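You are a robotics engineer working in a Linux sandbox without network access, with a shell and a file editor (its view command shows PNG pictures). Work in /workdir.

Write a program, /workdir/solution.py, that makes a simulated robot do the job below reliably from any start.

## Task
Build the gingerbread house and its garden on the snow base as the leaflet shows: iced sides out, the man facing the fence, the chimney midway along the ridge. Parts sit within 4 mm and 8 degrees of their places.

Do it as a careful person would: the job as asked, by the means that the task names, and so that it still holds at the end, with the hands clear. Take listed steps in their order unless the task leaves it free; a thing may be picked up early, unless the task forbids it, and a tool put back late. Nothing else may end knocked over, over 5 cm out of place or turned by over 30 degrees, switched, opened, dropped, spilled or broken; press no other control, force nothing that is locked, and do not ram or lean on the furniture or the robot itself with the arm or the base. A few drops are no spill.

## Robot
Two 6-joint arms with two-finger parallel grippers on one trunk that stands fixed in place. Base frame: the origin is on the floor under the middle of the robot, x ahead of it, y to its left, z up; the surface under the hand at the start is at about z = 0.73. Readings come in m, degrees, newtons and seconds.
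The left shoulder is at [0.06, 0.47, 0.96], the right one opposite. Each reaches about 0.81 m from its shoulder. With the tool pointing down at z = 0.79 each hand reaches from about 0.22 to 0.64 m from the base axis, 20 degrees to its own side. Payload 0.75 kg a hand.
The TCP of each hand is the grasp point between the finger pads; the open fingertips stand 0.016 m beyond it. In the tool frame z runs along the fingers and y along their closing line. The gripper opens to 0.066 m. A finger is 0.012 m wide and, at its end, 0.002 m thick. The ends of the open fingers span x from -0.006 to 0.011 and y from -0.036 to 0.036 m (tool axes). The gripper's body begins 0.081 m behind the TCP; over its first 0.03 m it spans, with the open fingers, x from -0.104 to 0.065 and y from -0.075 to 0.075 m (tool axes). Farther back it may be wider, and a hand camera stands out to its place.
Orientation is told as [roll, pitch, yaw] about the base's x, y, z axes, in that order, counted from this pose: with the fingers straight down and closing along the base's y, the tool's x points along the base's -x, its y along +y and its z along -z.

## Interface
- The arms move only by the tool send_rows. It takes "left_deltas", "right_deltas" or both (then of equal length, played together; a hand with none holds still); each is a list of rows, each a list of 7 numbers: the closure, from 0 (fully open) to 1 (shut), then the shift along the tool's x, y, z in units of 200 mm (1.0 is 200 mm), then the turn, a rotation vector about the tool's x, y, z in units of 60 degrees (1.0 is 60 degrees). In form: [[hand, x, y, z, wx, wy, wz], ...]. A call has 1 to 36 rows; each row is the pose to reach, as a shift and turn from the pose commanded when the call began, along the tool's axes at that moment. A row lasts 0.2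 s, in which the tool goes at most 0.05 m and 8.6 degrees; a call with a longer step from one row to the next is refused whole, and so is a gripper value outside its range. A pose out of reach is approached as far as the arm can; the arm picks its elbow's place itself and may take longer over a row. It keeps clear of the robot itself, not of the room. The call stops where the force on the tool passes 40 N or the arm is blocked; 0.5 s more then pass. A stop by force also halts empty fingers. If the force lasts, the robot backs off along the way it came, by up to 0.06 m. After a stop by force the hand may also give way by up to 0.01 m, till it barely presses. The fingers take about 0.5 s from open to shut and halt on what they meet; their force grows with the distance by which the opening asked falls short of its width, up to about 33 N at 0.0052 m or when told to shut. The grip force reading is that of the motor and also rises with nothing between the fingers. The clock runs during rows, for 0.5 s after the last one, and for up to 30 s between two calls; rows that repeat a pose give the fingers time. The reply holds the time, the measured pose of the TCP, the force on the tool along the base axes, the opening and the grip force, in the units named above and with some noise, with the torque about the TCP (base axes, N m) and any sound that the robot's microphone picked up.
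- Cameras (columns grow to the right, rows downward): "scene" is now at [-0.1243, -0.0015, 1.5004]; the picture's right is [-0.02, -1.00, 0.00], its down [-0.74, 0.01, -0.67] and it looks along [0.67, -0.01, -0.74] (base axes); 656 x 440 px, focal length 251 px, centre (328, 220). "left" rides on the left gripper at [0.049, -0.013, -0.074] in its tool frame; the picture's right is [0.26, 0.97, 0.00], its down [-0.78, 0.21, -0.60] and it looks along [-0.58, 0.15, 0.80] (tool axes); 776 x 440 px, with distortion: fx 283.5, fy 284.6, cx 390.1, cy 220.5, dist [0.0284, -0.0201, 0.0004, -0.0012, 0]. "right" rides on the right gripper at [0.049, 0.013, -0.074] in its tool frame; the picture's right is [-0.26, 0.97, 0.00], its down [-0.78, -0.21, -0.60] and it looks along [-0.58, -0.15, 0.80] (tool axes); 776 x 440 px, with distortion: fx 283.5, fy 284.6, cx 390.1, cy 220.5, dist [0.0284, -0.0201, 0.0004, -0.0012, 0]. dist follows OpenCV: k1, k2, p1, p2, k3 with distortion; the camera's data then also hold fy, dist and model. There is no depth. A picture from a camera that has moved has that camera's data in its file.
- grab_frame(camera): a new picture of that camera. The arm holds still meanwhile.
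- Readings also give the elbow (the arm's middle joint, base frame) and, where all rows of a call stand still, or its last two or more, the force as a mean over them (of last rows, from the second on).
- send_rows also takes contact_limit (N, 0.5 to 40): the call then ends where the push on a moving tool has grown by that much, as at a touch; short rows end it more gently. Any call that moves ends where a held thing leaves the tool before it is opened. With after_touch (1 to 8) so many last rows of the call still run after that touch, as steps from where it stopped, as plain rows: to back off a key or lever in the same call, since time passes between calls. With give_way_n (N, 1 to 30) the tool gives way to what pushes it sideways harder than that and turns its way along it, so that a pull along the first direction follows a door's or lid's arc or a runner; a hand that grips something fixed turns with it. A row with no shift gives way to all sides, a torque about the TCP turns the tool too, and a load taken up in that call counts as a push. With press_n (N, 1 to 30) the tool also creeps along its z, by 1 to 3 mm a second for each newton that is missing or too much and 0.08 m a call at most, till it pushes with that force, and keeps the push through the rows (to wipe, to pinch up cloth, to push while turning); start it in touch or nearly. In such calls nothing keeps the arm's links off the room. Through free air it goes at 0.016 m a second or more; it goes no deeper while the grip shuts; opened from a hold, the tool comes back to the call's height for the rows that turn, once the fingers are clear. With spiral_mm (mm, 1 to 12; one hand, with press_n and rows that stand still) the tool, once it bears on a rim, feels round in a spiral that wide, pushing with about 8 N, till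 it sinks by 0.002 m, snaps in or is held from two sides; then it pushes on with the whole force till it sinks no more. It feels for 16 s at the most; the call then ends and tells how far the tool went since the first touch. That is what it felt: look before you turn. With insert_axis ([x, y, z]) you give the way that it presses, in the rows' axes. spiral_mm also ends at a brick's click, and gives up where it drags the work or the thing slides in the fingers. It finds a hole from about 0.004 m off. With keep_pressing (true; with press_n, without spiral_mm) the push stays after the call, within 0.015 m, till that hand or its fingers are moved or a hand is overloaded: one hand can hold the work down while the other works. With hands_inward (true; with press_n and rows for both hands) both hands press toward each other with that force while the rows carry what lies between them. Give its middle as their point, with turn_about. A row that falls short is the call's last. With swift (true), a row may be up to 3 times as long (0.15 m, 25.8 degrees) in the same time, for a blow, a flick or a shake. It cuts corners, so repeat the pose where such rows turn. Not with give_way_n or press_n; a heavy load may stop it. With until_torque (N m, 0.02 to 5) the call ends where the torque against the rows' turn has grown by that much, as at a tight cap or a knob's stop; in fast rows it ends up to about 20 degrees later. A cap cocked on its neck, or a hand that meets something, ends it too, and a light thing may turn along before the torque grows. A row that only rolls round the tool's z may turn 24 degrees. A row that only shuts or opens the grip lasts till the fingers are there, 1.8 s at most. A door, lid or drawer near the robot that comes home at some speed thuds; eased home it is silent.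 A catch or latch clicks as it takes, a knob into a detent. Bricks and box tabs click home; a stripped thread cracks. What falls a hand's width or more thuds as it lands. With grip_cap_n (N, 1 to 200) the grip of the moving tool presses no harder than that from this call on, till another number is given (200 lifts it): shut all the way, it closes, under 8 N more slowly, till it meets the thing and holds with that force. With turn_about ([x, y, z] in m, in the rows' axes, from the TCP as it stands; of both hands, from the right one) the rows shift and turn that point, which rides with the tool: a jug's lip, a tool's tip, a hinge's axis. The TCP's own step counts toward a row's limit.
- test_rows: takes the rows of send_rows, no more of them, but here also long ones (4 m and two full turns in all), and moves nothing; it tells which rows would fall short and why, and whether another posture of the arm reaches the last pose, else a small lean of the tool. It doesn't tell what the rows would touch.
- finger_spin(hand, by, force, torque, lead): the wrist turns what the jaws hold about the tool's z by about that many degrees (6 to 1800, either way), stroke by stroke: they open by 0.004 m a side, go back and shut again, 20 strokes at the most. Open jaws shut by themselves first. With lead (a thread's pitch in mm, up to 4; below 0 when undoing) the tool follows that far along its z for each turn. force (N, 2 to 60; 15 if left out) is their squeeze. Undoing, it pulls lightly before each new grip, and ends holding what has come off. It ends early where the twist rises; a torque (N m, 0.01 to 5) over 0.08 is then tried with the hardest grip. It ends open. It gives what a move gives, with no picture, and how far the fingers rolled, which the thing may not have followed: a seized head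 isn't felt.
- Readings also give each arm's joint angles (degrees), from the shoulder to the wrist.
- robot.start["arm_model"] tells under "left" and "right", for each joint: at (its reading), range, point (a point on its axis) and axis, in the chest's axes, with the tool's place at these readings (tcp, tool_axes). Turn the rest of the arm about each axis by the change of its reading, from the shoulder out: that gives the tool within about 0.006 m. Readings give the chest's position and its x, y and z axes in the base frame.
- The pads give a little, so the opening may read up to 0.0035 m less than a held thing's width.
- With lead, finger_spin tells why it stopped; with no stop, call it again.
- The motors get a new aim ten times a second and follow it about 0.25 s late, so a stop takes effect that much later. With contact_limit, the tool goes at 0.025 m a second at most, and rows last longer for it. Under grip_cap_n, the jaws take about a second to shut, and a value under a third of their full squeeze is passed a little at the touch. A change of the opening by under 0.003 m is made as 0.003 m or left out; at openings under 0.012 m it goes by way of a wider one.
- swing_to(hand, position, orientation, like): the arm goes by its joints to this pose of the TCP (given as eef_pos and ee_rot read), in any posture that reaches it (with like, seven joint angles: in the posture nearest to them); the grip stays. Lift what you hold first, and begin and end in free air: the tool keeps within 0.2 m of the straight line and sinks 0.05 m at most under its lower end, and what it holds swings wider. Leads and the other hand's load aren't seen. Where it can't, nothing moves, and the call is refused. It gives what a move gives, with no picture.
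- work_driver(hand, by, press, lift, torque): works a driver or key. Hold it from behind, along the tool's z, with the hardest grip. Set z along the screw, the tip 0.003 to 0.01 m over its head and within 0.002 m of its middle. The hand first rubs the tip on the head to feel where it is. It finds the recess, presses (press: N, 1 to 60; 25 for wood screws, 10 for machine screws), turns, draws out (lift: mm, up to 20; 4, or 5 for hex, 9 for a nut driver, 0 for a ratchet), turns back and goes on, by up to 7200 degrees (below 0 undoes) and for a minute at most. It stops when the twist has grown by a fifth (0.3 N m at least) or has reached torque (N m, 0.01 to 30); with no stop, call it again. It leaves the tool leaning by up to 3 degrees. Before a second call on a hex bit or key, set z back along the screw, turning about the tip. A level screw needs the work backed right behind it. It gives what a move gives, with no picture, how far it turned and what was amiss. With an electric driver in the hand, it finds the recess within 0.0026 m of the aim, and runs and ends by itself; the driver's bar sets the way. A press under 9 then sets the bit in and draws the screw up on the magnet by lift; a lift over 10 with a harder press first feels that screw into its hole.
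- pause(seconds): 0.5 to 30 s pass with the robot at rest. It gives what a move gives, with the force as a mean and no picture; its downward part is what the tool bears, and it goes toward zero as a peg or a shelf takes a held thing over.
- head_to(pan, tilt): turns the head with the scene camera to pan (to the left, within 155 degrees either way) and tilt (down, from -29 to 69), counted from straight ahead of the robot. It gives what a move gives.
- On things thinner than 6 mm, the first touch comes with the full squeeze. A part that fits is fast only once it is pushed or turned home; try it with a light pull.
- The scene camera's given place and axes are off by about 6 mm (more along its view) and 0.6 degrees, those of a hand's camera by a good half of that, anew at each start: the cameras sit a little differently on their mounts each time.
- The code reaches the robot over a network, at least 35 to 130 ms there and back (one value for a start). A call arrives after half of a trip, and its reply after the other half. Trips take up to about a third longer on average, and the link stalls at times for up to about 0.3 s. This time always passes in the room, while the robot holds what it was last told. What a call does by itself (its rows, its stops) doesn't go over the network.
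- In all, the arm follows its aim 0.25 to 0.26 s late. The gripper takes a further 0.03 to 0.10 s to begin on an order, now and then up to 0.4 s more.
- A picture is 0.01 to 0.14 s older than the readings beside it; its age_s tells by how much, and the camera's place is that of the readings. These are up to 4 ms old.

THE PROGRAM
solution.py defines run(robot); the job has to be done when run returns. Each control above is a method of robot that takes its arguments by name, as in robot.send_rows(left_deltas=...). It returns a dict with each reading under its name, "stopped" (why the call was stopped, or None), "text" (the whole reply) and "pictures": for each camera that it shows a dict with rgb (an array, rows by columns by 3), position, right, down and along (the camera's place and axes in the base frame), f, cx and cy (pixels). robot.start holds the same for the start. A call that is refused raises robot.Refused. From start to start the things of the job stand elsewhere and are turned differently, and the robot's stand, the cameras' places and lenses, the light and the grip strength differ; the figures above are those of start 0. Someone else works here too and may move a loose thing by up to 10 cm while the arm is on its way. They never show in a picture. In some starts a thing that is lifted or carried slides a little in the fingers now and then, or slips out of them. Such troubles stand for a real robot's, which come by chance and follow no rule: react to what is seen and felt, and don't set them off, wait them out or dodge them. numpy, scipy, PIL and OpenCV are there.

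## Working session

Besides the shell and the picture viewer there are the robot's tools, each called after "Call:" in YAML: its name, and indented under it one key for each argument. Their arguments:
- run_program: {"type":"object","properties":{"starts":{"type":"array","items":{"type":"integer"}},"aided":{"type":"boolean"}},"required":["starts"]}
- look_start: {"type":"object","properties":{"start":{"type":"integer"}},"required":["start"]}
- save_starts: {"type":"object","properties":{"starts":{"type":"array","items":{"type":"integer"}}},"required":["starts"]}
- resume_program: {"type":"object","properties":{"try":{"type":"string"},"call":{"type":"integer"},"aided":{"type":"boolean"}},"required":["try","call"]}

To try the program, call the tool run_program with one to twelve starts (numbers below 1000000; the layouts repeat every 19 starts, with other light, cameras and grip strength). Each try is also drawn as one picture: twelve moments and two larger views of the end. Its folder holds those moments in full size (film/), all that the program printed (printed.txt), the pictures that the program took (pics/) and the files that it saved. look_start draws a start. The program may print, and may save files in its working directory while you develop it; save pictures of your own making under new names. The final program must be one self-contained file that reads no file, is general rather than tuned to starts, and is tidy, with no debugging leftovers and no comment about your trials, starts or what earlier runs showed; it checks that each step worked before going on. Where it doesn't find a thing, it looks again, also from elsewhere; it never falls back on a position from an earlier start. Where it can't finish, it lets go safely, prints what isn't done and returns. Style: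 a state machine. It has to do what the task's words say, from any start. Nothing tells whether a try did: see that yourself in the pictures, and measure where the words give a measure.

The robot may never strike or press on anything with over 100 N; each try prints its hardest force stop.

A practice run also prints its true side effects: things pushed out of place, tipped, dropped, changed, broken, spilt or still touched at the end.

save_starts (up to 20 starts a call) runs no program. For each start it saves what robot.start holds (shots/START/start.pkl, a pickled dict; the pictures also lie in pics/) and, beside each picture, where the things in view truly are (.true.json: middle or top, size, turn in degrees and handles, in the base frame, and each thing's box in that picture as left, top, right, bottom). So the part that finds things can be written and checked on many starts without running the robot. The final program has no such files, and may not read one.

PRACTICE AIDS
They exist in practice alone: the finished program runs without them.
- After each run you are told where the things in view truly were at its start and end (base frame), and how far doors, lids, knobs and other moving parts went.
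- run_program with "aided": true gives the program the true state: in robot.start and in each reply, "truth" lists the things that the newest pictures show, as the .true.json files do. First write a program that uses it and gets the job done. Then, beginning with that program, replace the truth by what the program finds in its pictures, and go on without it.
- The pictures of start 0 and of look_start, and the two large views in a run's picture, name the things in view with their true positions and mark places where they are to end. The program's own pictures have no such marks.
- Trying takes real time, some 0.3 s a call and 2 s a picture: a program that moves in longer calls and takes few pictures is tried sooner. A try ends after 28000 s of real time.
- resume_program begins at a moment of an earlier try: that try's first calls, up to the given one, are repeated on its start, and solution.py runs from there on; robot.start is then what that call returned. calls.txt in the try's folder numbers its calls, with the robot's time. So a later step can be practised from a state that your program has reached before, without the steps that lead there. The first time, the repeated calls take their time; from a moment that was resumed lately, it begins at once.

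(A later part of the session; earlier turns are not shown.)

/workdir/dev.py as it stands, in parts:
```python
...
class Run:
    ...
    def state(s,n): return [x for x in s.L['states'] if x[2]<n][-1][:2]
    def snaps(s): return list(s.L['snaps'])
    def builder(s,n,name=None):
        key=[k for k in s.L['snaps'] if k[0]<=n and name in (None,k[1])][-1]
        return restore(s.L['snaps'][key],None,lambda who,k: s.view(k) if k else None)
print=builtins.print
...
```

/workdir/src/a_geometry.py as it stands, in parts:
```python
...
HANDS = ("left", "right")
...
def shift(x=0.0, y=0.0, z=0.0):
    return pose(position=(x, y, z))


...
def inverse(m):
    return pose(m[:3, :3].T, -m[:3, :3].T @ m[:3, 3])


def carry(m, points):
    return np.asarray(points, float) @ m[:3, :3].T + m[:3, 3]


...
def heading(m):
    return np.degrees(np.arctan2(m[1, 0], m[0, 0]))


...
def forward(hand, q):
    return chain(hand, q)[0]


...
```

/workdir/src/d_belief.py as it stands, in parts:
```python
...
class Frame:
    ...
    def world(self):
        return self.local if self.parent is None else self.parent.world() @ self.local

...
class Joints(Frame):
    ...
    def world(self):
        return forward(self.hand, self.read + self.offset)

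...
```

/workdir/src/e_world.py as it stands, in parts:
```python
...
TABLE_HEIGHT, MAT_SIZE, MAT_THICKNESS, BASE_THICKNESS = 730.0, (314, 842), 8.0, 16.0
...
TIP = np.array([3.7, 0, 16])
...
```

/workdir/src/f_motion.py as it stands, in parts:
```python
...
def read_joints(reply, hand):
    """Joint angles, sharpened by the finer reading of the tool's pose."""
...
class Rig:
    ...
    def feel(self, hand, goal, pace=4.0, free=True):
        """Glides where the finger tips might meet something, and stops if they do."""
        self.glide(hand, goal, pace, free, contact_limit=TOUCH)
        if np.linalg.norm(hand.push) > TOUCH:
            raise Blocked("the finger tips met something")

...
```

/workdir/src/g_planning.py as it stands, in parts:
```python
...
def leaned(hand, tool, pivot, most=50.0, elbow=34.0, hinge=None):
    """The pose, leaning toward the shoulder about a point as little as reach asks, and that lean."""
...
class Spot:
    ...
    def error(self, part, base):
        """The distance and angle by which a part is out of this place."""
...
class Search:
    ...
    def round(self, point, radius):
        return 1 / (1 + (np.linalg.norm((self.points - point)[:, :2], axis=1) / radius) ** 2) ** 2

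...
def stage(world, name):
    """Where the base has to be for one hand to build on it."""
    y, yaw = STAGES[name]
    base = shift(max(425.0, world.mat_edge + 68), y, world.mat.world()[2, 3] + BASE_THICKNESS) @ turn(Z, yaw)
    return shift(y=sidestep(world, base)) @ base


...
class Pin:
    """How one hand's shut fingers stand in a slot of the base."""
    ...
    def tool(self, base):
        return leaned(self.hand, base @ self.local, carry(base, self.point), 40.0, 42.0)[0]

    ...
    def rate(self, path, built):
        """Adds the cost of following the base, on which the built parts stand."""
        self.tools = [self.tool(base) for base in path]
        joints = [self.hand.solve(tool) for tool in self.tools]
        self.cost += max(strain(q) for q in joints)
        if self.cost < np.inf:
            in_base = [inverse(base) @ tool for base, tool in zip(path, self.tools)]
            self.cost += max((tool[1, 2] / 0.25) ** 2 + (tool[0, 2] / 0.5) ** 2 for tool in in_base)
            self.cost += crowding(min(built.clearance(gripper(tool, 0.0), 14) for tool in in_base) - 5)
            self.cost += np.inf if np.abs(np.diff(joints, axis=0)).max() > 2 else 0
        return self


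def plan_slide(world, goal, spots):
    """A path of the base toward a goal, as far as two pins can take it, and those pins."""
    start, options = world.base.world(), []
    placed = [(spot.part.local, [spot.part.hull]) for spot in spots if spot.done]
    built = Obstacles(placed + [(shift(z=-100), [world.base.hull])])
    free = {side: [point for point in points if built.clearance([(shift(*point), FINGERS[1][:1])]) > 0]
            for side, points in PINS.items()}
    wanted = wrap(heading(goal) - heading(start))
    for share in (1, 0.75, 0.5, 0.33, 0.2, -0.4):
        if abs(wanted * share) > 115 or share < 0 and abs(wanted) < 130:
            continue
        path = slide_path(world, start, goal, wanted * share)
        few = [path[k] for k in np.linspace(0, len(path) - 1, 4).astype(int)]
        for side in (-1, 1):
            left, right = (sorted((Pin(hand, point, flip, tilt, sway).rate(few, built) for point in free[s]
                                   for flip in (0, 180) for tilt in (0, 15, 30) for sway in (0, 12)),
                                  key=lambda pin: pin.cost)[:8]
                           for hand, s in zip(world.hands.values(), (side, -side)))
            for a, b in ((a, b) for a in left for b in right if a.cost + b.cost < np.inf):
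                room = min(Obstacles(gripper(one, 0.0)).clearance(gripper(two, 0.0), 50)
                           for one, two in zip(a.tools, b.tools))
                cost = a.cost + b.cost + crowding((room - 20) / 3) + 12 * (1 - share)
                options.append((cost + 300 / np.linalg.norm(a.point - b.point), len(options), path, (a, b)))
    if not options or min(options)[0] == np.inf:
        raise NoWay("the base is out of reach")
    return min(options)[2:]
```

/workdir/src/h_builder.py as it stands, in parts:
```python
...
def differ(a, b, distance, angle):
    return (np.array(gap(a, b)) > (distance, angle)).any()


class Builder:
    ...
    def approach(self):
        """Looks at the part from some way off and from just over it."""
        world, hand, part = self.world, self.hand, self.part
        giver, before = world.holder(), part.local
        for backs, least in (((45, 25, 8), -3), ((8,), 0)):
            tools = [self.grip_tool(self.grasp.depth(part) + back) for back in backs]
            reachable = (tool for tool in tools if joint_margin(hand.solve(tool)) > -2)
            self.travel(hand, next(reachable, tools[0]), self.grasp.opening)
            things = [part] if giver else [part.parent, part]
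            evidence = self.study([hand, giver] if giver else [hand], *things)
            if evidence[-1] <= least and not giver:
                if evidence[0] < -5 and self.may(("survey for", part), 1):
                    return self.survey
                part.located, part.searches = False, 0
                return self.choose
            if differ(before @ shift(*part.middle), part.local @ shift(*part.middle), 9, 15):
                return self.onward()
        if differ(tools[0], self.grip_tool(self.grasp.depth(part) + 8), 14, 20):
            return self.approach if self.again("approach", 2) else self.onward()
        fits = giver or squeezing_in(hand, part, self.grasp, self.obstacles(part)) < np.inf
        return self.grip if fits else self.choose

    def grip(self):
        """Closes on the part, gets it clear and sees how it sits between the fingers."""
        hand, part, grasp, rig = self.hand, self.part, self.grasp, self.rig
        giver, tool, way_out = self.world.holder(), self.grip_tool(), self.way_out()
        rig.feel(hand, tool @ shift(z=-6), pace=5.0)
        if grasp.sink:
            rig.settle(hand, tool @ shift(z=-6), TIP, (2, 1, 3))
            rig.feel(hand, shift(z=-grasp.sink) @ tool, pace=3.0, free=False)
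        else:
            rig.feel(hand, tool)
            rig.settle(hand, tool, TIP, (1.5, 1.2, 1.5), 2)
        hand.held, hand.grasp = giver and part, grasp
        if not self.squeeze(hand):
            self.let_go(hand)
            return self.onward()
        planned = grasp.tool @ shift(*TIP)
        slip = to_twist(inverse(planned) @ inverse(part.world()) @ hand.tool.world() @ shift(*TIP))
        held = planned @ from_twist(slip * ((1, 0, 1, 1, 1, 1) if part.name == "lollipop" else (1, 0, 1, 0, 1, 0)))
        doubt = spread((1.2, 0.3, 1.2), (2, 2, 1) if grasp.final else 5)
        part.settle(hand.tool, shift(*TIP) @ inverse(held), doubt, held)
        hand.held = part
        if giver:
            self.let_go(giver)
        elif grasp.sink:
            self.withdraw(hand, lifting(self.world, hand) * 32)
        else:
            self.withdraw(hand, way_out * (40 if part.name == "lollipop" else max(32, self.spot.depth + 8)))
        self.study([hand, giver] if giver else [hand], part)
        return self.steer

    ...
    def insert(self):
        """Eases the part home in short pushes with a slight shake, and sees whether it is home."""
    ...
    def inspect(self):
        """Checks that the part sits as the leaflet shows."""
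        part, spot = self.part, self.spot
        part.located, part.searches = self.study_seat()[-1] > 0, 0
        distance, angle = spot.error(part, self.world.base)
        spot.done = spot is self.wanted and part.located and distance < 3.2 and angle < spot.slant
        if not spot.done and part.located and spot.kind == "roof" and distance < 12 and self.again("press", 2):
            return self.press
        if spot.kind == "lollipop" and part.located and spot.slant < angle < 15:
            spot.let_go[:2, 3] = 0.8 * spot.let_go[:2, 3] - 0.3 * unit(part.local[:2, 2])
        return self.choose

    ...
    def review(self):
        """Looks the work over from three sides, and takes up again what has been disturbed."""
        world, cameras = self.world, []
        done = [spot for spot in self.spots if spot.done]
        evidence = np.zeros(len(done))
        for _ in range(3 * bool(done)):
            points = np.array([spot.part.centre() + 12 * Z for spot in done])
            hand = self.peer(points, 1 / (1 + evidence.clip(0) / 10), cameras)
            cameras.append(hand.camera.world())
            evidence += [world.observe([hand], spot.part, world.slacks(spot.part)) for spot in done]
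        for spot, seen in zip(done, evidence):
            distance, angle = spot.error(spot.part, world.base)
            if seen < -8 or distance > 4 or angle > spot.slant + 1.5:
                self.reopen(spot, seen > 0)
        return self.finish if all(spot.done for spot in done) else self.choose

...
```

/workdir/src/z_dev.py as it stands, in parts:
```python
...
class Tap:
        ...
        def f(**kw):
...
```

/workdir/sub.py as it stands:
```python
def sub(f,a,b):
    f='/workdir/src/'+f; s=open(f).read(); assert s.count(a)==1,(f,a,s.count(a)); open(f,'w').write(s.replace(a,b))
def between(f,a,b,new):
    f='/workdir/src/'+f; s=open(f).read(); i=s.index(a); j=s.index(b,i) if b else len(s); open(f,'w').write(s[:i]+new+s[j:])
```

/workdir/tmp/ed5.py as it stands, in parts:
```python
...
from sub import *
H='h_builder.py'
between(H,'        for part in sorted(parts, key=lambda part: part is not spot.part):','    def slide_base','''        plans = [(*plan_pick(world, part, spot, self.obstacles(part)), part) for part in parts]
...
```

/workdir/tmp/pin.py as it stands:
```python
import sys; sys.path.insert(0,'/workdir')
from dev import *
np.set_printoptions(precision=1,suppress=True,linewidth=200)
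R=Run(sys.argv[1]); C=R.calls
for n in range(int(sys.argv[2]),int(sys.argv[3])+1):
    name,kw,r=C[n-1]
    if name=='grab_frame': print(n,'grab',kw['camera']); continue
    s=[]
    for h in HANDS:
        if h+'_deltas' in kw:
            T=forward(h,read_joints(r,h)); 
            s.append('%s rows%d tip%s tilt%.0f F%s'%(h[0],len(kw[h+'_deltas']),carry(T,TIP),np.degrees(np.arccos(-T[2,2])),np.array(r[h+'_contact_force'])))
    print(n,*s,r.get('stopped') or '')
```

```bash
cd /workdir; python3 - <<'E'
from dev import *
R=Run('052_start211')
print([ (s[0],s[2]) for s in R.L['states'] if 600<s[2]<670])
for n,c in enumerate(R.calls,1):
    if not 620<n<667: continue
    t=[x for x in c[2].get('truth') or [] if 'bread man' in x['name']]
    if c[0]=='grab_frame': print(n,c[1]['camera'],[(np.array(x['centre'])*1000,x['tilt']) for x in t])
    else: print(n,R.state(n)[0],*['%s r%d tip%s F%s'%(h[0],len(c[1][h+'_deltas']),carry(forward(h,read_joints(c[2],h)),TIP).round(),np.array(c[2][h+'_contact_force']).round()) for h in HANDS if h+'_deltas' in c[1]],[l for l in c[2]['text'].split('\n') if 'heard' in l])
E
```

```text
[('align', 607), ('balance', 615), ('release', 623), ('inspect', 625), ('choose', 627), ('approach', 627), ('grip', 632), ('steer', 638), ('bring', 638), ('post', 640), ('align', 643), ('balance', 656), ('release', 669)]
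621 balance l r1 tip[382. 123. 794.] F[-2.  0. -1.] []
622 left [(array([363., -16., 777.]), 0)]
623 right [(array([363., -16., 777.]), 0)]
624 release l r1 tip[383. 123. 795.] F[ 0.  0. -1.] []
625 release l r8 tip[383. 124. 825.] F[ 0. -0. -2.] []
626 left [(array([363., -16., 777.]), 0)]
627 right [(array([363., -16., 777.]), 0)]
628 approach r r19 tip[ 242. -515. 1037.] F[3. 0. 2.] []
629 approach l r13 tip[369. 128. 855.] F[ 3. -3. -2.] []
630 left [(array([363., -16., 777.]), 0)]
631 approach l r2 tip[372. 123. 816.] F[-1.  1.  0.] []
632 left [(array([363., -16., 777.]), 0)]
633 grip l r6 tip[374. 119. 802.] F[-2.  2.  2.] []
634 grip l r3 tip[373. 118. 792.] F[-2.  2.  1.] []
635 grip l r1 tip[375. 118. 794.] F[ 1. -1. -2.] []
636 grip l r1 tip[376. 117. 796.] F[ 1. -1.  1.] []
637 grip l r9 tip[372. 119. 835.] F[-0.  0. -2.] []
638 left [(array([363., -16., 777.]), 0)]
639 scene [(array([363., -16., 777.]), 0)]
640 bring l r9 tip[384. 120. 824.] F[-3.  3.  1.] []
641 post r r20 tip[283.  -7. 878.] F[-2. -4.  0.] []
642 left [(array([363., -16., 777.]), 0)]
643 right [(array([363., -16., 777.]), 0)]
644 align l r3 tip[382. 118. 816.] F[ 0. -0.  1.] []
645 left [(array([363., -16., 777.]), 0)]
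646 right [(array([363., -16., 777.]), 0)]
647 align l r2 tip[382. 118. 811.] F[2. 0. 1.] []
648 align l r1 tip[383. 117. 811.] F[ 2. -2. -1.] []
649 align l r1 tip[383. 119. 810.] F[ 1. -1. -1.] []
650 align l r1 tip[383. 118. 810.] F[ 1. -0. -1.] []
651 align l r1 tip[383. 118. 810.] F[ 0.  1. -1.] []
652 align l r1 tip[381. 117. 810.] F[ 1. -1. -0.] []
653 align l r1 tip[382. 118. 810.] F[ 1. -1. -0.] []
654 align l r4 tip[383. 118. 808.] F[-0.  1.  1.] []
655 align l r4 tip[383. 118. 805.] F[-0.  1.  0.] []
656 align l r4 tip[383. 119. 805.] F[-1.  1.  2.] []
657 balance l r4 tip[382. 120. 800.] F[-1.  1.  2.] []
658 balance l r1 tip[382. 120. 800.] F[-2.  4. -1.] []
659 balance l r1 tip[383. 118. 801.] F[ 0. -0. -1.] []
660 balance l r1 tip[382. 119. 801.] F[ 1.  0. -0.] []
661 balance l r4 tip[382. 119. 798.] F[0. 0. 2.] []
662 balance l r4 tip[381. 119. 797.] F[-2.  2.  2.] []
663 balance l r1 tip[382. 119. 797.] F[0. 1. 0.] []
664 balance l r1 tip[382. 119. 797.] F[-0. -0. -1.] []
665 left [(array([410., -27., 758.]), 90)]
666 right [(array([410., -27., 758.]), 90)]
```

```bash
cd /workdir; sed -n 961,1020p runs/052_start211/trace.txt | grep -v " mat " | cut -c1-150; python3 - <<'E'
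from dev import *
R=Run('052_start211')
for n,c in enumerate(R.calls,1):
    if not (751<n<759 or 771<n<810) or c[0]=='grab_frame' or R.state(n)[0] not in('grip','hand_over'): continue
    print(n,R.state(n)[0],*['%s r%d tip%s F%s o%.1f g%.0f'%(h[0],len(c[1][h+'_deltas']),carry(forward(h,read_joints(c[2],h)),TIP).round(),np.array(c[2][h+'_contact_force']).round(),c[2][h+'_opening']*1000,c[2][h+'_gripper_force']) for h in HANDS if h+'_deltas' in c[1]])
E
python3 show.py 052_start211 751,756,771,781 1 2 -
```

```text
GRIP [man] call 771 t=1256 real=2056 cpu=181
CHOOSE [man] call 777 t=1266 real=2083 cpu=181
    grasp right [   1.6   53.4   15.1  119.8 -118.7    4.2] 2.4  [367.2 -50.6 761.7]
APPROACH [man] call 777 t=1266 real=2083 cpu=182
      man ok | #779r e21 q0.73 s64 z2.4 d6.8/4.4
      man ok | #781r e30 q0.72 s77 z1.0 d0.7/1.1
GRIP [man] call 781 t=1270 real=2088 cpu=182
CHOOSE [man] call 786 t=1278 real=2102 cpu=182
    grasp right [   0.    58.2   12.1  110.4 -110.4   29.6] 3.3  [361.1 -52.3 759.7]
APPROACH [man] call 786 t=1278 real=2103 cpu=183
      man ok | #788r e23 q0.82 s59 z4.0 d10.6/5.6
CHOOSE [man] call 788 t=1280 real=2106 cpu=183
    grasp right [-13.5  33.7  16.6 171.4  -1.6 -30.2] 2.7  [368.5 -45.6 761.1]
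APPROACH [man] call 788 t=1280 real=2107 cpu=184
      man ok | #790r e23 q0.75 s59 z1.1 d2.6/4.7
      man ok | #792r e31 q0.75 s74 z1.2 d0.6/0.4
GRIP [man] call 792 t=1288 real=2114 cpu=185
CHOOSE [man] call 799 t=1296 real=2132 cpu=185
    grasp right [ -0.   51.8  15.8 110.4 110.4 -29.6] 3.3  [368.6 -45.2 758.5]
APPROACH [man] call 799 t=1296 real=2133 cpu=186
      man ok | #802r e23 q0.84 s40 z1.8 d6.0/1.7
      man ok | #804r e24 q0.75 s42 z1.1 d0.8/0.4
CHOOSE [man] call 804 t=1304 real=2141 cpu=187
    grasp right [   1.7   -0.5   10.5 -168.8   22.2   45.2] 0.7 final [553.5  -9.  781.5]
APPROACH [right lollipop] call 804 t=1304 real=2141 cpu=187
      base ok | #807r e26 q0.87 s33 z1.1 d1.2/0.3
      lollipop ok | #807r e19 q0.94 s24 z2.7 d7.7/0.8
      base ok | #809r e36 q0.95 s38 z0.8 d0.5/0.1
      lollipop ok | #809r e31 q0.93 s29 z0.4 d0.1/0.4
GRIP [right lollipop] call 809 t=1312 real=2150 cpu=188
      lollipop ok | #814r e34 q0.92 s41 z1.2 d1.0/1.4
    held [-2.2  0.2  1.  -1.3 -0.5  0.1] 19.9
STEER [right lollipop] call 814 t=1319 real=2161 cpu=188
BRING [right lollipop] call 814 t=1319 real=2161 cpu=188
POST [right lollipop] call 816 t=1321 real=2164 cpu=188
      base ok | #818l e47 q0.96 s62 z1.7 d0.9/0.5 | #819r e38 q0.95 s45 z0.5 d0.4/0.0
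      lollipop ok | #818l e3 q0.51 s14 z1.3 d0.6/0.2 | #819r e37 q0.94 s39 z0.7 d0.4/0.2
    held [-2.3  0.3  1.1 -1.2 -0.5  0.1] 19.9
ALIGN [right lollipop] call 819 t=1329 real=2176 cpu=190
      base ok | #821l e48 q0.95 s60 z1.0 d0.4/0.2 | #822r e43 q0.97 s49 z1.0 d0.3/0.1
      lollipop ok | #821l e9 q0.67 s12 z0.4 d0.2/0.1 | #822r e34 q0.89 s39 z0.5 d0.2/0.0
      seat #823 [-1.2 -0.1 13.   0.2 -0.1  0. ] [-0.7, -0.6, 1.1]
      nudge #823 0 [0.7 0. ] [0.7 0. ]
      seat #825 [ 2.4 -1.6  5.2 -0.3 -0.8  0.3] [-6.0, -4.9, 1.1]
    held [-2.3  0.2  1.2 -1.2 -0.5  0.1] 19.9
BALANCE [right lollipop] call 825 t=1336 real=2187 cpu=191
      seat #825 [ 2.4 -1.6  5.2 -0.3 -0.8  0.3] [-6.0, -4.9, 1.1]
      nudge #827 1 [-1.   1.4] [0.2 0.3]
      seat #827 [ 0.1 -0.6  4.  -0.2 -0.2  0.2] [3.4, 2.5, -0.1]
      nudge #829 1 [-0.2  0.8] [-0.3  0.2]
      seat #829 [ 0.9 -0.3  2.5 -0.2 -0.5  0.1] [2.0, 1.7, 0.1]
      nudge #832 2 [-0.8  0.7] [-0.6  0.4]
      seat #832 [ 1.2 -0.3  0.4 -0.1 -0.5  0.1] [-2.1, -2.0, -0.6]
      base ok | #833l e44 q0.93 s54 z1.0 d0.2/0.2 | #834r e40 q0.95 s45 z0.7 d0.3/0.0
752 grip r r2 tip[413. -50. 762.] F[-1. -2.  1.] o21.0 g0
753 grip r r5 tip[415. -47. 756.] F[-3. -3.  5.] o21.0 g0
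754 grip r r1 tip[415. -45. 756.] F[-2. -3.  2.] o8.0 g18
755 grip r r9 tip[399. -60. 788.] F[ 4.  3. -2.] o8.0 g18
757 hand_over r r21 tip[ 339. -101.  845.] F[0. 1. 0.] o2.4 g0
772 grip r r2 tip[382. -73. 770.] F[-4. -4.  2.] o31.1 g0
773 grip r r1 tip[382. -71. 770.] F[-5. -4.  1.] o31.1 g0
774 grip r r3 tip[382. -69. 764.] F[-2. -2.  1.] o31.1 g0
775 grip r r1 tip[379. -67. 765.] F[-5. -5.  6.] o6.3 g4
776 grip r r1 tip[381. -67. 764.] F[-3. -2.  1.] o31.1 g0
777 grip r r6 tip[385. -72. 781.] F[ 1.  0. -2.] o31.1 g0
782 grip r r2 tip[375. -75. 766.] F[-4. -3.  1.] o31.1 g0
783 grip r r3 tip[376. -72. 762.] F[-1. -1.  1.] o31.1 g0
784 grip r r1 tip[375. -70. 761.] F[-1. -2.  3.] o4.9 g1
785 grip r r1 tip[374. -71. 761.] F[-3. -3.  1.] o30.8 g0
786 grip r r6 tip[376. -74. 781.] F[ 3.  4. -2.] o30.8 g0
793 grip r r3 tip[386. -47. 765.] F[-2. -3.  2.] o21.0 g0
794 grip r r1 tip[387. -46. 765.] F[0. 0. 1.] o21.0 g0
795 grip r r1 tip[385. -49. 762.] F[2. 4. 4.] o20.6 g0
796 grip r r3 tip[387. -46. 761.] F[-4. -5. 10.] o21.0 g1
797 grip r r1 tip[389. -46. 761.] F[-4. -4.  7.] o9.1 g0
798 grip r r1 tip[389. -43. 762.] F[-0. -1.  6.] o21.0 g0
799 grip r r7 tip[379. -49. 787.] F[ 3.  3. -3.] o21.0 g0
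```

View /workdir/tmp/m.png

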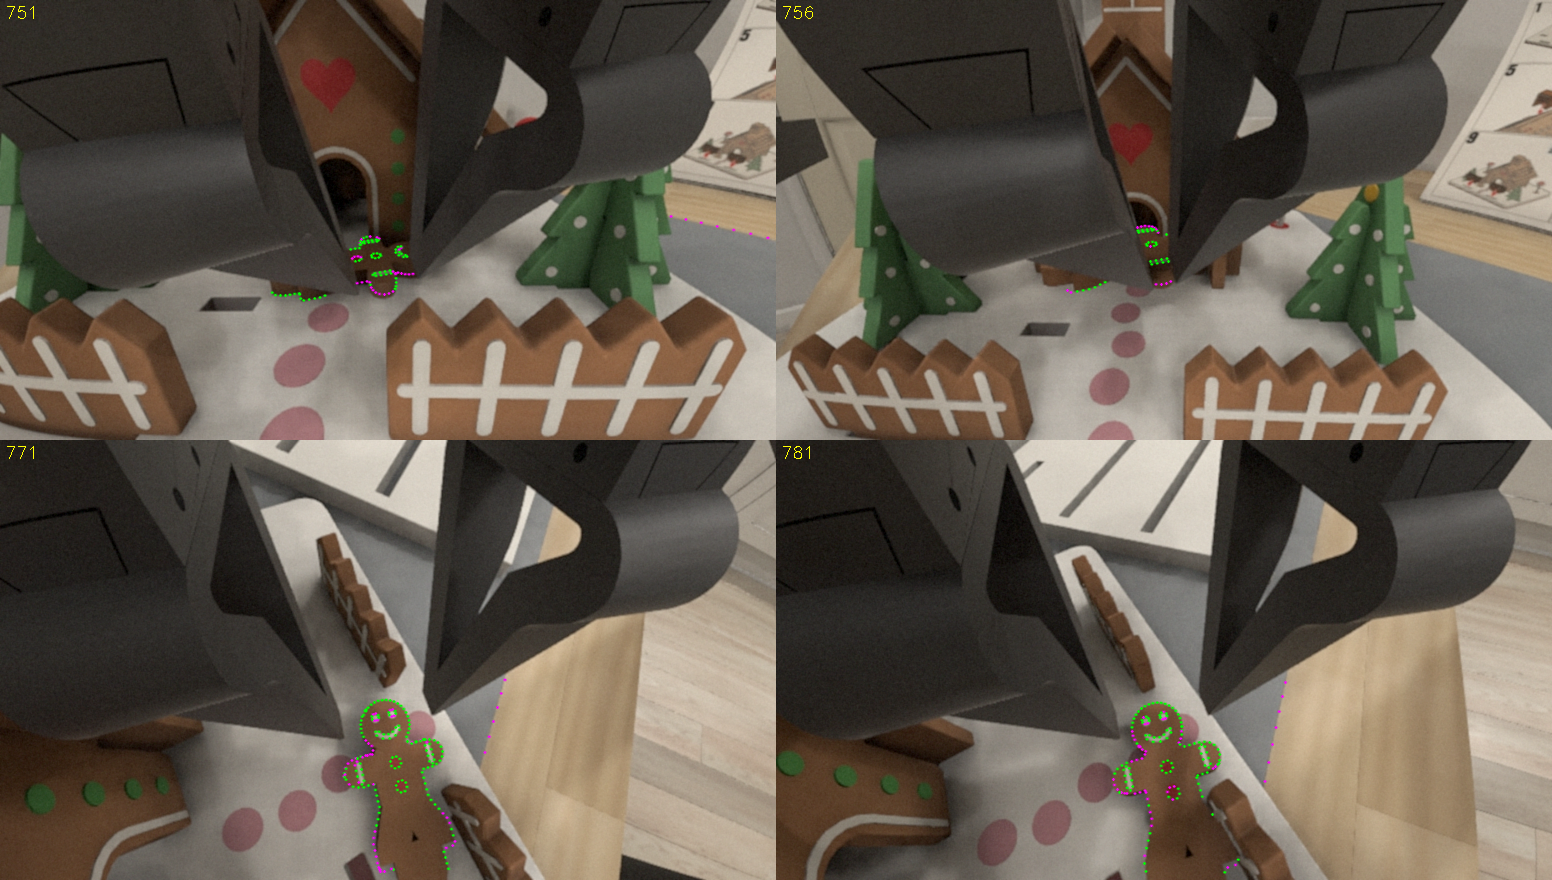

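```bash
cd /workdir; grep "RESULT.*lolli" runs/052_start211/trace.txt | cut -c1-150; awk '/^REVIEW/{p=1} /^BEGIN|^APPROACH|^FINISH/{p=0} p' runs/052_start211/trace.txt | grep "REVIEW\|lollipop\| man" | cut -c1-120; sed -n '/^class Spot/,/^def house/p;/^def edge_grasps/,/^def ball_grasps/p' src/g_planning.py; cat fin.py
```

```text
    RESULT right lollipop True jams 0 [1.6 2.7] [ 0.2 -1.5  0.5] true [ 0.1 -2.1  0.6 -0.   2. ]
    RESULT left lollipop False jams 0 [4.6 7.7] [3.  3.5 0.2] true None
    RESULT left lollipop False jams 0 [4.5 8. ] [-2.9 -3.4  0.4] true None
    RESULT left lollipop True jams 0 [0.4 0.7] [-0.   0.2  0.3] true None
    RESULT right lollipop False jams 0 [ 5.9 10.2] [ 3.2 -4.9  0.5] true [ 1.9 -4.4  0.6 -0.  10. ]
    RESULT right lollipop True jams 0 [1.2 0.7] [-0.5 -0.8  0.7] true [-1.2 -0.5  0.6 -0.   0. ]
    RESULT right lollipop False jams 0 [3.7 6.5] [-1.  -3.6  0.5] true [-1.5 -3.3  0.6 -0.   7. ]
    RESULT right lollipop True jams 0 [0.6 0.8] [0.3 0.3 0.4] true [-0.4  0.1  0.6  0.   0. ]
REVIEW [None] call 730 t=1142 real=1909 cpu=150
      man NO | #732l e-3 q0.00 s3 z0.0 d0.0/0.0
      lollipop NO | #732l e-3 q0.20 s6 z0.1 d0.1/0.0
      lollipop ok | #732l e15 q0.99 s11 z0.9 d0.3/0.1
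      man NO | #735r e-20 q0.01 s34 z0.2 d0.1/0.0
      lollipop ok | #735r e3 q0.61 s5 z0.4 d0.1/0.1
      lollipop ok | #737l e5 q0.63 s16 z2.3 d4.4/9.5
REVIEW [None] call 876 t=1387 real=2288 cpu=196
      lollipop ok | #878l e6 q0.87 s6 z0.6 d1.9/1.1
      lollipop ok | #878l e14 q0.89 s11 z0.3 d0.1/0.0
      lollipop NO | #881r e1 q0.83 s5 z0.8 d2.7/2.3
      lollipop ok | #881r e12 q0.75 s13 z0.6 d0.2/0.2
      lollipop ok | #883l e5 q0.60 s12 z1.6 d3.9/5.3
      lollipop ok | #883l e14 q1.00 s10 z0.9 d0.4/0.1
class Spot:
    """Where a part goes and how it is held on its way there.

    It comes in along its own `way` from `hover` mm off, and its point `lead` engages over the last
    `depth` mm. The finger tips hold it `grip` mm above its foot. It fits onto its `mates`, and it
    is let go in the pose `let_go` so that the fingers clear the parts that stand `close`. One hand
    may put it in one of the `stopovers` for the other to take it from there.
    """

    def __init__(self, name, kind, local, hand, grip, depth=11.0, hover=28.0, way=-Y, lead=(0, -11, 0), mates=(),
                 spins=(0,)):
        self.name, self.kind, self.local, self.hand, self.grip = name, kind, local, hand, grip
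        self.depth, self.hover, self.way, self.lead = depth, hover, way, np.array(lead, float)
        self.mates, self.spins, self.close, self.stopovers, self.let_go = mates, spins, (), (), np.eye(4)
        self.slant, self.most_tries = {"roof": (3.0, 7), "lollipop": (4.2, 22)}.get(kind, (6.0, 7))
        self.part, self.done, self.tries = None, False, 0

    def ready(self):
        return all(mate.done for mate in self.mates)

    def variants(self):
        """The poses that look alike."""
        return [self.local @ turn(self.way, angle) for angle in self.spins]

    def nearest(self, local):
        return min(self.variants(), key=lambda variant: gap(variant, local)[1])

    def short(self, variant, back):
        """A variant's pose so far back from where it is let go."""
        return self.local @ shift(*-self.way * back) @ self.let_go @ inverse(self.local) @ variant

    def drift(self):
        """How far the parts that it fits onto stand beside their places, where it meets them."""
        point = carry(self.local, self.lead)
        drifts = [carry(mate.part.local @ inverse(mate.nearest(mate.part.local)), point) - point
                  for mate in self.mates]
        return np.mean(drifts or [np.zeros(3)], axis=0) * (1, 1, 0)

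    def error(self, part, base):
        """The distance and angle by which a part is out of this place."""
        local = inverse(base.world()) @ part.world()
        twist = to_twist(inverse(self.nearest(local) @ shift(*part.middle)) @ local @ shift(*part.middle))
        if self.kind == "lollipop":
            twist[5] = 0
        return np.linalg.norm(twist[:3]), np.degrees(np.linalg.norm(twist[3:]))


SIDES = {-1: "left", 1: "right"}


def house():
def edge_grasps(part):
    found, angles = [], list(product(range(-40, 41, 10), range(-18, 19, 6), (0, 180), (0, 180)))
    for (middle, closing, width, play), (tilt, sway, side, flip) in product(EDGES.get(part.name, ()), angles):
        rise = np.sin(np.radians(np.abs([tilt, sway])))
        depth = 2.5 - 5.2 * rise[0] - (width + play) / 2 * rise[1]
        if (width + play / 2) * rise[1] < 3.5:
            tool = (shift(*middle) @ turn(Z, closing - 90 + flip) @ turn(Y, side) @ shift(z=depth)
                    @ turn(X, sway) @ turn(Y, tilt) @ shift(*-TIP))
            cost = 1 + (tilt / 25) ** 2 + (sway / 9) ** 2 + np.linalg.norm(middle - part.middle[:2]) / 30
            found.append(Grasp(tool, width, cost, play, sink=2.0))
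    return found


def face_grasps(part):
    """Grasps of a part's faces, or of a lollipop's band from the side of its stick."""
    if part.name == "lollipop":
        return [Grasp(turn(Z, twirl) @ turn(X, 180) @ turn(Y, tilt) @ shift(z=4) @ shift(*-TIP), 22.0, 0.5, play=12.0)
                for twirl, tilt in product(range(0, 360, 15), range(120, 241, 15))]
    found, slab, steps = [], part.pieces[0], np.arange(-90.0, 90)
    for bearing, aside in product(range(0, 360, 30), range(-36, 37, 12)):
        across, back = turn(Z, bearing)[:2, :2].T
        line = part.middle[:2] + aside * across - np.outer(steps, back)
        solid = np.all([slab.colour_at(slab.lower, line + side * across) >= 0 for side in (-3, 3)], axis=0)
        first, depth = solid.argmax(), 16 if part.radius < 50 else 22
        if solid[first:first + depth].all():
            cost = np.linalg.norm(line[first + depth] - part.middle[:2]) / 25
            found += [Grasp(pinch(line[first + depth], bearing, facing), slab.high - slab.low, cost, play=18.0)
                      for facing in (0, 180)]
    if part.name == "chimney":
        found += [Grasp(shift(y=26) @ turn(X, bearing) @ pinch((0, -3), 0, facing), 32.0, 0.5)
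                  for bearing, facing in product(range(0, 360, 15), (90, 270))]
    return found


def ball_grasps(part):
import sys,glob,re,numpy as np
for d in sorted(glob.glob(f'runs/{sys.argv[1]}_start*')):
    T=open(d+'/trace.txt').read(); worst=[]
    for m in re.finditer(r'FINAL (.*?) \[(.*)\]',T):
        e=np.array(m[2].split(),float)
        if np.linalg.norm(e[:3])<60: worst.append((round(np.linalg.norm(e[:3]),1),m[1][:12],round(max(abs(e[3]),abs(e[4]-45*('roof' in m[1]))),0)))
    r=re.findall(r'    errors (.*)',T); lol=[x[1:] for x in eval(r[-1]) if 'lol' in x[0]] if r else None
    print(d[9:],'dist',max(worst)[:2],'ang',max((w[2],w[1]) for w in worst),'lol',lol)
```

```bash
cd /workdir; sed -n 1,18p src/g_planning.py; cat > tmp/t.py <<'E'
import sys; sys.path.insert(0,'/workdir')
from dev import *
import glob
def desc(path,pins):
    out=[]
    for p in pins:
        ib=[inverse(b)@p.tool(b) for b in path]
        out.append('%s pt%s c%.1f across %.2f..%.2f along %.2f..%.2f'%(p.hand.name[0],p.point[:2],p.cost,ib[0][1,2],ib[-1][1,2],ib[0][0,2],ib[-1][0,2]))
    return '%4.0f->%4.0f '%(heading(path[0]),heading(path[-1]))+' | '.join(out)
for run in sys.argv[1:]:
    R=Run(run); st=R.L['states']
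    for s in st:
        if s[0]=='slide_base':
            b=R.builder(s[2],'slide_base') if any(k[1]=='slide_base' for k in R.snaps()) else R.builder(s[2],'choose')
            w=b.world
            hand='left' if not any(x.done for x in b.spots) else 'right'
            t=time.time(); print(run[4:],s[2],desc(*plan_slide(w,stage(w,hand),b.spots)),'%.1fs'%(time.time()-t))
            if 'start218' in run and s[2]>20 and s[2]<400: continue
E
python3 tmp/t.py 052_start218 052_start212 052_start209 2>&1 | cut -c1-190 | awk '!/start218 (4|8|1[0-9][0-9] )/ || /start218 4[0-9][0-9]/'
```

```text
# ---------------------------------------------------------------- planning

def leaned(hand, tool, pivot, most=50.0, elbow=34.0, hinge=None):
    """The pose, leaning toward the shoulder about a point as little as reach asks, and that lean."""
    axis = unit(np.cross(pivot - SHOULDER[hand.name], Z))
    axis = axis if hinge is None else hinge * np.sign(hinge @ axis)

    def reaches(angle):
        q = backward(hand.name, turn_about(pivot, axis, angle) @ tool)
        return q is not None and np.degrees(q[2]) >= elbow

    low, high = 0.0, 0.0 if reaches(0) else most
    while high - low > 0.2:
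        middle = (low + high) / 2
        low, high = (low, middle) if reaches(middle) else (middle, high)
    return turn_about(pivot, axis, high) @ tool, high


start218 18    6-> -90 l pt[-106.  -40.] c2.0 across 0.00..-0.00 along 0.26..0.26 | r pt[ 68. -95.] c10.0 across 0.54..0.20 along 0.23..-0.26 2.2s
start218 411    7-> -38 l pt[-106.  -40.] c1.0 across 0.00..-0.00 along 0.26..0.26 | r pt[ 68. -95.] c7.5 across 0.42..0.21 along 0.31..-0.00 1.4s
start218 459  -15-> -38 l pt[-106.  -40.] c1.0 across -0.00..-0.00 along 0.26..0.26 | r pt[ 68. -95.] c2.2 across 0.21..0.21 along -0.00..-0.00 1.5s
start218 504  -25-> -38 l pt[-106.  -40.] c1.0 across -0.00..-0.00 along 0.26..0.26 | r pt[ 68. -95.] c1.3 across 0.00..0.00 along -0.26..-0.26 1.6s
start212 18   90->  30 l pt[106. -40.] c3.3 across -0.17..-0.21 along -0.11..0.09 | r pt[-106.  -40.] c3.9 across -0.18..-0.00 along 0.40..0.26 0.9s
start212 51   32->  -9 l pt[106. -40.] c3.4 across -0.20..-0.18 along 0.08..0.29 | r pt[-106.  -40.] c2.1 across 0.00..0.11 along 0.00..0.04 1.5s
start212 78  -10-> -90 l pt[-106.  -40.] c0.9 across 0.00..0.00 along 0.26..0.26 | r pt[ 68. -95.] c4.5 across 0.34..-0.00 along -0.03..-0.26 2.3s
start212 105  -76-> -90 l pt[-106.  -40.] c0.0 across 0.00..-0.00 along -0.00..-0.00 | r pt[106. -40.] c0.9 across -0.00..-0.00 along -0.26..-0.26 2.2s
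start212 361  -87-> -38 l pt[-68. -95.] c0.7 across 0.00..0.00 along 0.26..0.26 | r pt[106. -40.] c2.8 across -0.00..0.08 along -0.26..-0.24 1.6s
start209 18   51->   4 l pt[106. -40.] c2.7 across -0.19..-0.11 along -0.00..0.11 | r pt[-106.  -40.] c1.0 across 0.00..-0.00 along 0.26..0.26 1.6s
start209 49    4-> -90 l pt[-106.  -40.] c3.7 across -0.00..0.00 along 0.26..0.26 | r pt[ 68. -95.] c5.5 across 0.40..-0.00 along 0.15..-0.26 2.2s
start209 274  -89-> -38 l pt[-68. -95.] c2.0 across -0.00..-0.00 along 0.26..0.26 | r pt[106. -40.] c2.4 across -0.00..0.00 along -0.26..-0.26 1.3s
```

```bash
cd /workdir; cat > tmp/t2.py <<'E'
import sys; sys.path.insert(0,'/workdir')
from dev import *
R=Run('052_start218'); b=R.builder(18,'choose'); w=b.world; B=w.base.world(); h=w.hands['right']
for pt in ([68,-95,-6.],[46,-95,-6.]):
  for tilt in (-45,-30,-15,0,15):
    p=Pin(h,np.array(pt),0,tilt,0); o=[]
    for el in (42,36,30):
        T,l=leaned(h,B@p.local,carry(B,p.point),40,el); ib=inverse(B)@T; o.append('el%d lean%.0f across%.2f along%.2f'%(el,l,ib[1,2],ib[0,2]))
    print(pt[0],tilt,*o,sep=' | ')
E
python3 tmp/t2.py; python3 tmp/pin.py 052_start218 25 47 | grep -v grab | tail -8
```

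```text
68 | -45 | el42 lean0 across0.00 along0.71 | el36 lean0 across0.00 along0.71 | el30 lean0 across0.00 along0.71
68 | -30 | el42 lean5 across0.05 along0.56 | el36 lean3 across0.03 along0.54 | el30 lean1 across0.01 along0.51
68 | -15 | el42 lean16 across0.15 along0.47 | el36 lean14 across0.13 along0.45 | el30 lean12 across0.12 along0.42
68 | 0 | el42 lean28 across0.27 along0.39 | el36 lean26 across0.25 along0.36 | el30 lean24 across0.24 along0.33
68 | 15 | el42 lean40 across0.39 along0.29 | el36 lean39 across0.38 along0.27 | el30 lean37 across0.36 along0.25
46 | -45 | el42 lean0 across0.00 along0.71 | el36 lean0 across0.00 along0.71 | el30 lean0 across0.00 along0.71
46 | -30 | el42 lean0 across0.00 along0.50 | el36 lean0 across0.00 along0.50 | el30 lean0 across0.00 along0.50
46 | -15 | el42 lean11 across0.11 along0.41 | el36 lean9 across0.09 along0.38 | el30 lean7 across0.07 along0.36
46 | 0 | el42 lean23 across0.23 along0.31 | el36 lean21 across0.21 along0.29 | el30 lean19 across0.19 along0.26
46 | 15 | el42 lean36 across0.36 along0.23 | el36 lean34 across0.34 along0.20 | el30 lean32 across0.32 along0.18
38 r rows2 tip[576.6 -17.6 760.5] tilt37 F[-5.6 -3.3  2.4] 
39 r rows5 tip[578.3 -15.2 755.5] tilt38 F[-5.4 -4.9  5.3] 
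40 r rows5 tip[577.6 -18.4 763.8] tilt37 F[ 6.8  4.9 -3.3] 
42 r rows1 tip[578.3 -19.6 763.6] tilt37 F[-6.5 -4.8  1. ] 
43 r rows1 tip[581.4 -17.5 765. ] tilt38 F[-0.4 -1.7  0.5] 
44 r rows2 tip[577.5 -18.3 757.5] tilt37 F[-6.8 -5.2  1.3] 
45 r rows3 tip[580.2 -16.  756.1] tilt38 F[ 0.  -1.   7.4] 
46 r rows3 tip[577.5 -18.9 763.2] tilt37 F[ 7.6  4.7 -2.3] 
```

```bash
cd /workdir; cat > tmp/e.py <<'E'
import sys; sys.path.insert(0,'/workdir')
from sub import *
sub('g_planning.py','''            self.cost += np.inf if np.abs(np.diff(joints, axis=0)).max() > 2 else 0
''','''            self.cost += np.inf if abs(in_base[0][1, 2]) > 0.3 or np.abs(np.diff(joints, axis=0)).max() > 2 else 0
''')
sub('g_planning.py','for tilt in (0, 15, 30) for sway in (0, 12)),','for tilt in range(-30, 31, 15) for sway in (0, 12)),')
sub('g_planning.py','key=lambda pin: pin.cost)[:8]','key=lambda pin: pin.cost)[:12]')
sub('h_builder.py','''            rig.feel(hand, shift(z=-grasp.sink) @ tool, pace=3.0, free=False)
''','''            for more in (0, 2.5, 5):
                if not more or hand.push[2] < 3.5:
                    rig.feel(hand, shift(z=-grasp.sink - more) @ tool, pace=3.0, free=False)
''')
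sub('h_builder.py','''        if differ(tools[0], self.grip_tool''','''        if not giver and self.wanted.holds(part, world.base, -1):
            return self.inspect
        if differ(tools[0], self.grip_tool''')
sub('g_planning.py','''        return np.linalg.norm(twist[:3]), np.degrees(np.linalg.norm(twist[3:]))
''','''        return np.linalg.norm(twist[:3]), np.degrees(np.linalg.norm(twist[3:]))

    def holds(self, part, base, leeway=0.0):
        """Whether a part sits well in this place, with so many mm and degrees more allowed."""
        distance, angle = self.error(part, base)
        return distance < 3.2 + leeway and angle < self.slant + leeway
''')
sub('h_builder.py','''spot.done = spot is self.wanted and part.located and distance < 3.2 and angle < spot.slant''','''spot.done = spot is self.wanted and part.located and spot.holds(part, self.world.base)''')
sub('h_builder.py','''            distance, angle = spot.error(spot.part, world.base)
            if seen < -8 or distance > 4 or angle > spot.slant + 1.5:
''','''            if seen < -8 or not spot.holds(spot.part, world.base, 1):
''')
E
python3 tmp/e.py; cat > tmp/t.py <<'E'
import sys; sys.path.insert(0,'/workdir')
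from dev import *
import glob
seen=set()
for d in sorted(glob.glob('runs/05[0-2]_start*')+glob.glob('runs/04[458]_start*'),reverse=True):
    run=d[5:]; lay=int(run[9:])%19
    if lay in seen: continue
    seen.add(lay); R=Run(run); st=R.L['states']
    sl=[s for s in st if s[0]=='slide_base']; out=[]
    for hand,ss in (('left',[s for s in sl if 'wall' in s[1]]),('right',[s for s in sl if 'wall' not in s[1]])):
        if not ss: continue
        b=R.builder(ss[0][2],'choose'); w=b.world; w.mat_edge=w.mat.world()[0,3]-MAT_SIZE[0]/2
        for k in range(6):
            if not differ(w.base.world(),stage(w,hand),22,8): break
            try: path,pins=plan_slide(w,stage(w,hand),b.spots)
            except NoWay: out.append('NOWAY'); break
            out.append('%.0f>%.0f(%s)'%(heading(path[0]),heading(path[-1]),','.join('%.0f'%p.cost for p in pins)))
            w.base.local=inverse(w.mat.world())@path[-1]
        out.append('|')
    print(lay,*out,flush=True)
E
timeout 570 python3 tmp/t.py
```

```text
6 -87>-90(0,1) | -91>-38(2,2) |
17 -113>-90(0,1) | -91>-38(2,2) |
15 -90>-90(0,1) | -91>-38(2,2) |
12 -80>-90(0,1) | -91>-38(1,2) |
10 -25>-90(2,1) | -88>-38(2,2) |
9 6>-13(3,4) -13>-90(3,4) | 7>-38(5,7) |
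7 -49>-90(0,1) | -89>-38(2,2) |
4 -132>-90(1,1) | -91>-38(1,3) |
3 90>30(3,4) 30>-9(4,2) -9>-90(1,5) | -87>-38(1,3) |
2 -117>-90(0,1) | -90>-38(2,2) |
0 51>4(3,1) 4>-27(2,2) -27>-90(0,3) | -89>-38(2,2) |
11 -38>-90(2,3) | -87>-38(2,1) |
8 -23>-90(1,3) | -87>-38(1,1) |
18 -171>-90(3,1) | -95>-38(2,1) |
16 -128>-90(0,1) | -94>-38(2,1) |
14 28>-61(7,6) -61>-90(0,1) | -89>-38(2,1) |
13 178>-90(2,1) | -92>-38(2,1) |
5 6>-90(3,2) | -86>-38(2,1) |
1 -64>-90(1,1) | -88>-38(1,1) |
```

```bash
cd /workdir; python3 - <<'E'
import glob,re,numpy as np,collections
np.set_printoptions(precision=1,suppress=True)
D=collections.defaultdict(list)
for d in sorted(glob.glob('runs/052_start*')+glob.glob('runs/045_start*')):
    for m in re.finditer(r'FINAL (.*?) \[(.*)\]',open(d+'/trace.txt').read()):
        e=np.array(m[2].split(),float)
        if np.linalg.norm(e[:3])<10: D[m[1]].append(e)
for k,v in D.items():
    v=np.array(v); print('%-26s n%d mean%s sd%s max %.1f'%(k,len(v),v.mean(0),v[:,:3].std(0),np.linalg.norm(v[:,:3],axis=1).max()))
E
sed -n '/^def house/,/^class Grasp/p' src/g_planning.py
```

```text
left wall                  n22 mean[-0.2  0.4  0.5  0.   0. ] sd[0.6 0.6 0. ] max 1.7
right wall                 n22 mean[-0.3  0.1  0.5 -0.   0. ] sd[0.5 0.6 0. ] max 1.4
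back gable                 n22 mean[-0.7  0.1  0.  -0.   0. ] sd[0.8 0.8 0. ] max 2.4
front gable                n22 mean[-0.7  0.4  0.  -0.1  0. ] sd[0.5 0.6 0.2] max 2.1
left roof panel            n22 mean[-2.3  0.8 -0.6 -0.1 45. ] sd[0.5 0.8 0. ] max 3.4
right roof panel           n22 mean[ 1.   0.3 -0.6 -0.1 45. ] sd[0.6 1.  0. ] max 2.5
chimney                    n22 mean[-0.7  0.6  1.5 -0.1  0. ] sd[0.6 1.4 0. ] max 3.8
left forked tree half      n22 mean[0.4 0.3 0.  0.  0. ] sd[0.6 0.7 0. ] max 1.8
right forked tree half     n22 mean[-0.2  0.3  0.  -0.   0. ] sd[0.6 0.7 0. ] max 2.2
left pointed tree half     n22 mean[0.4 0.6 0.  0.  0. ] sd[1.  0.9 0. ] max 2.5
right pointed tree half    n22 mean[-0.3  0.4  0.  -0.2  0. ] sd[1. 1. 0.] max 2.5
man                        n21 mean[ 0.1 -0.2  0.5 -0.2  0. ] sd[0.7 0.5 0. ] max 1.9
right lollipop             n17 mean[-0.2  0.2  0.6  0.   0.3] sd[0.6 0.8 0. ] max 2.2
left fence                 n22 mean[0.1 0.1 0.  0.  0. ] sd[0.7 0.5 0. ] max 2.0
right fence                n22 mean[-0.   0.3  0.   0.   0. ] sd[0.9 0.5 0. ] max 2.4
left lollipop              n5 mean[0.4 0.3 0.6 0.  0. ] sd[0.8 0.9 0. ] max 2.0
def house():
    """The places of the house's parts, in the order of the leaflet's steps."""
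    walls = [Spot(f"{side} wall", "wall", standing(45 * s, 35, 0, 90 * s), "left", 44) for s, side in SIDES.items()]
    gables = [Spot(kind, kind, standing(0, y, 0, yaw), "left", 92, depth=33.0, hover=76.0, lead=(0, 16, 0), mates=walls)
              for kind, y, yaw in (("back gable", 75, 180), ("front gable", -5, 0))]
    roofs = [Spot(f"{SIDES[s]} roof panel", "roof", on_slope(s), "left", grip, depth=10.0, way=-Z, lead=(0, 45, -3),
                  mates=gables) for s, grip in ((-1, 74), (1, 80))]
    roofs[1].close, roofs[1].let_go = roofs[:1], turn_about((0, 10, -3), X, 6.5)
    chimney = Spot("chimney", "chimney", standing(0, 35, 113.5, 0), "right", 23, depth=9.0, lead=(0, 5, 0),
                   mates=roofs, spins=(0, 180))
    chimney.let_go = shift(y=2)
    return walls + gables + roofs + [chimney]


def garden():
    """The places of the garden's parts, in the order of the leaflet's steps."""
    forks = {s: Spot(f"{side} forked tree half", "forked tree", standing(102 * s, -40, 0, 0), "right", 16,
                     spins=(0, 180)) for s, side in SIDES.items()}
    points = [Spot(f"{side} pointed tree half", "pointed tree", standing(102 * s, -40, 0, 90), "right", 51, depth=24.0,
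                   hover=60.0, lead=(0, 14, 0), mates=[forks[s]], spins=(0, 180)) for s, side in SIDES.items()]
    for spot in points:
        spot.close, spot.let_go = spot.mates, shift(y=12)
    man = Spot("man", "man", standing(-36, -52, 0, 0), "right", 33)
    man.let_go = turn_about((0, -5, 0), X, 5)
    sweets = [Spot(f"{SIDES[s]} lollipop", "lollipop", shift(108 * s, 70, 46), "right", 0, depth=10.8, way=-Z,
                   lead=(0, 0, -58), spins=range(0, 360, 15)) for s in (1, -1)]
    sweets[0].stopovers = sweets[1:]
    for spot in sweets:
        spot.let_go = shift(z=1.2)
    fences = [Spot(f"{side} fence", "fence", standing(56 * s, -95, 0, 0), "right", 13) for s, side in SIDES.items()]
    return [*forks.values(), *points, man, *sweets, *fences]


class Grasp:
```

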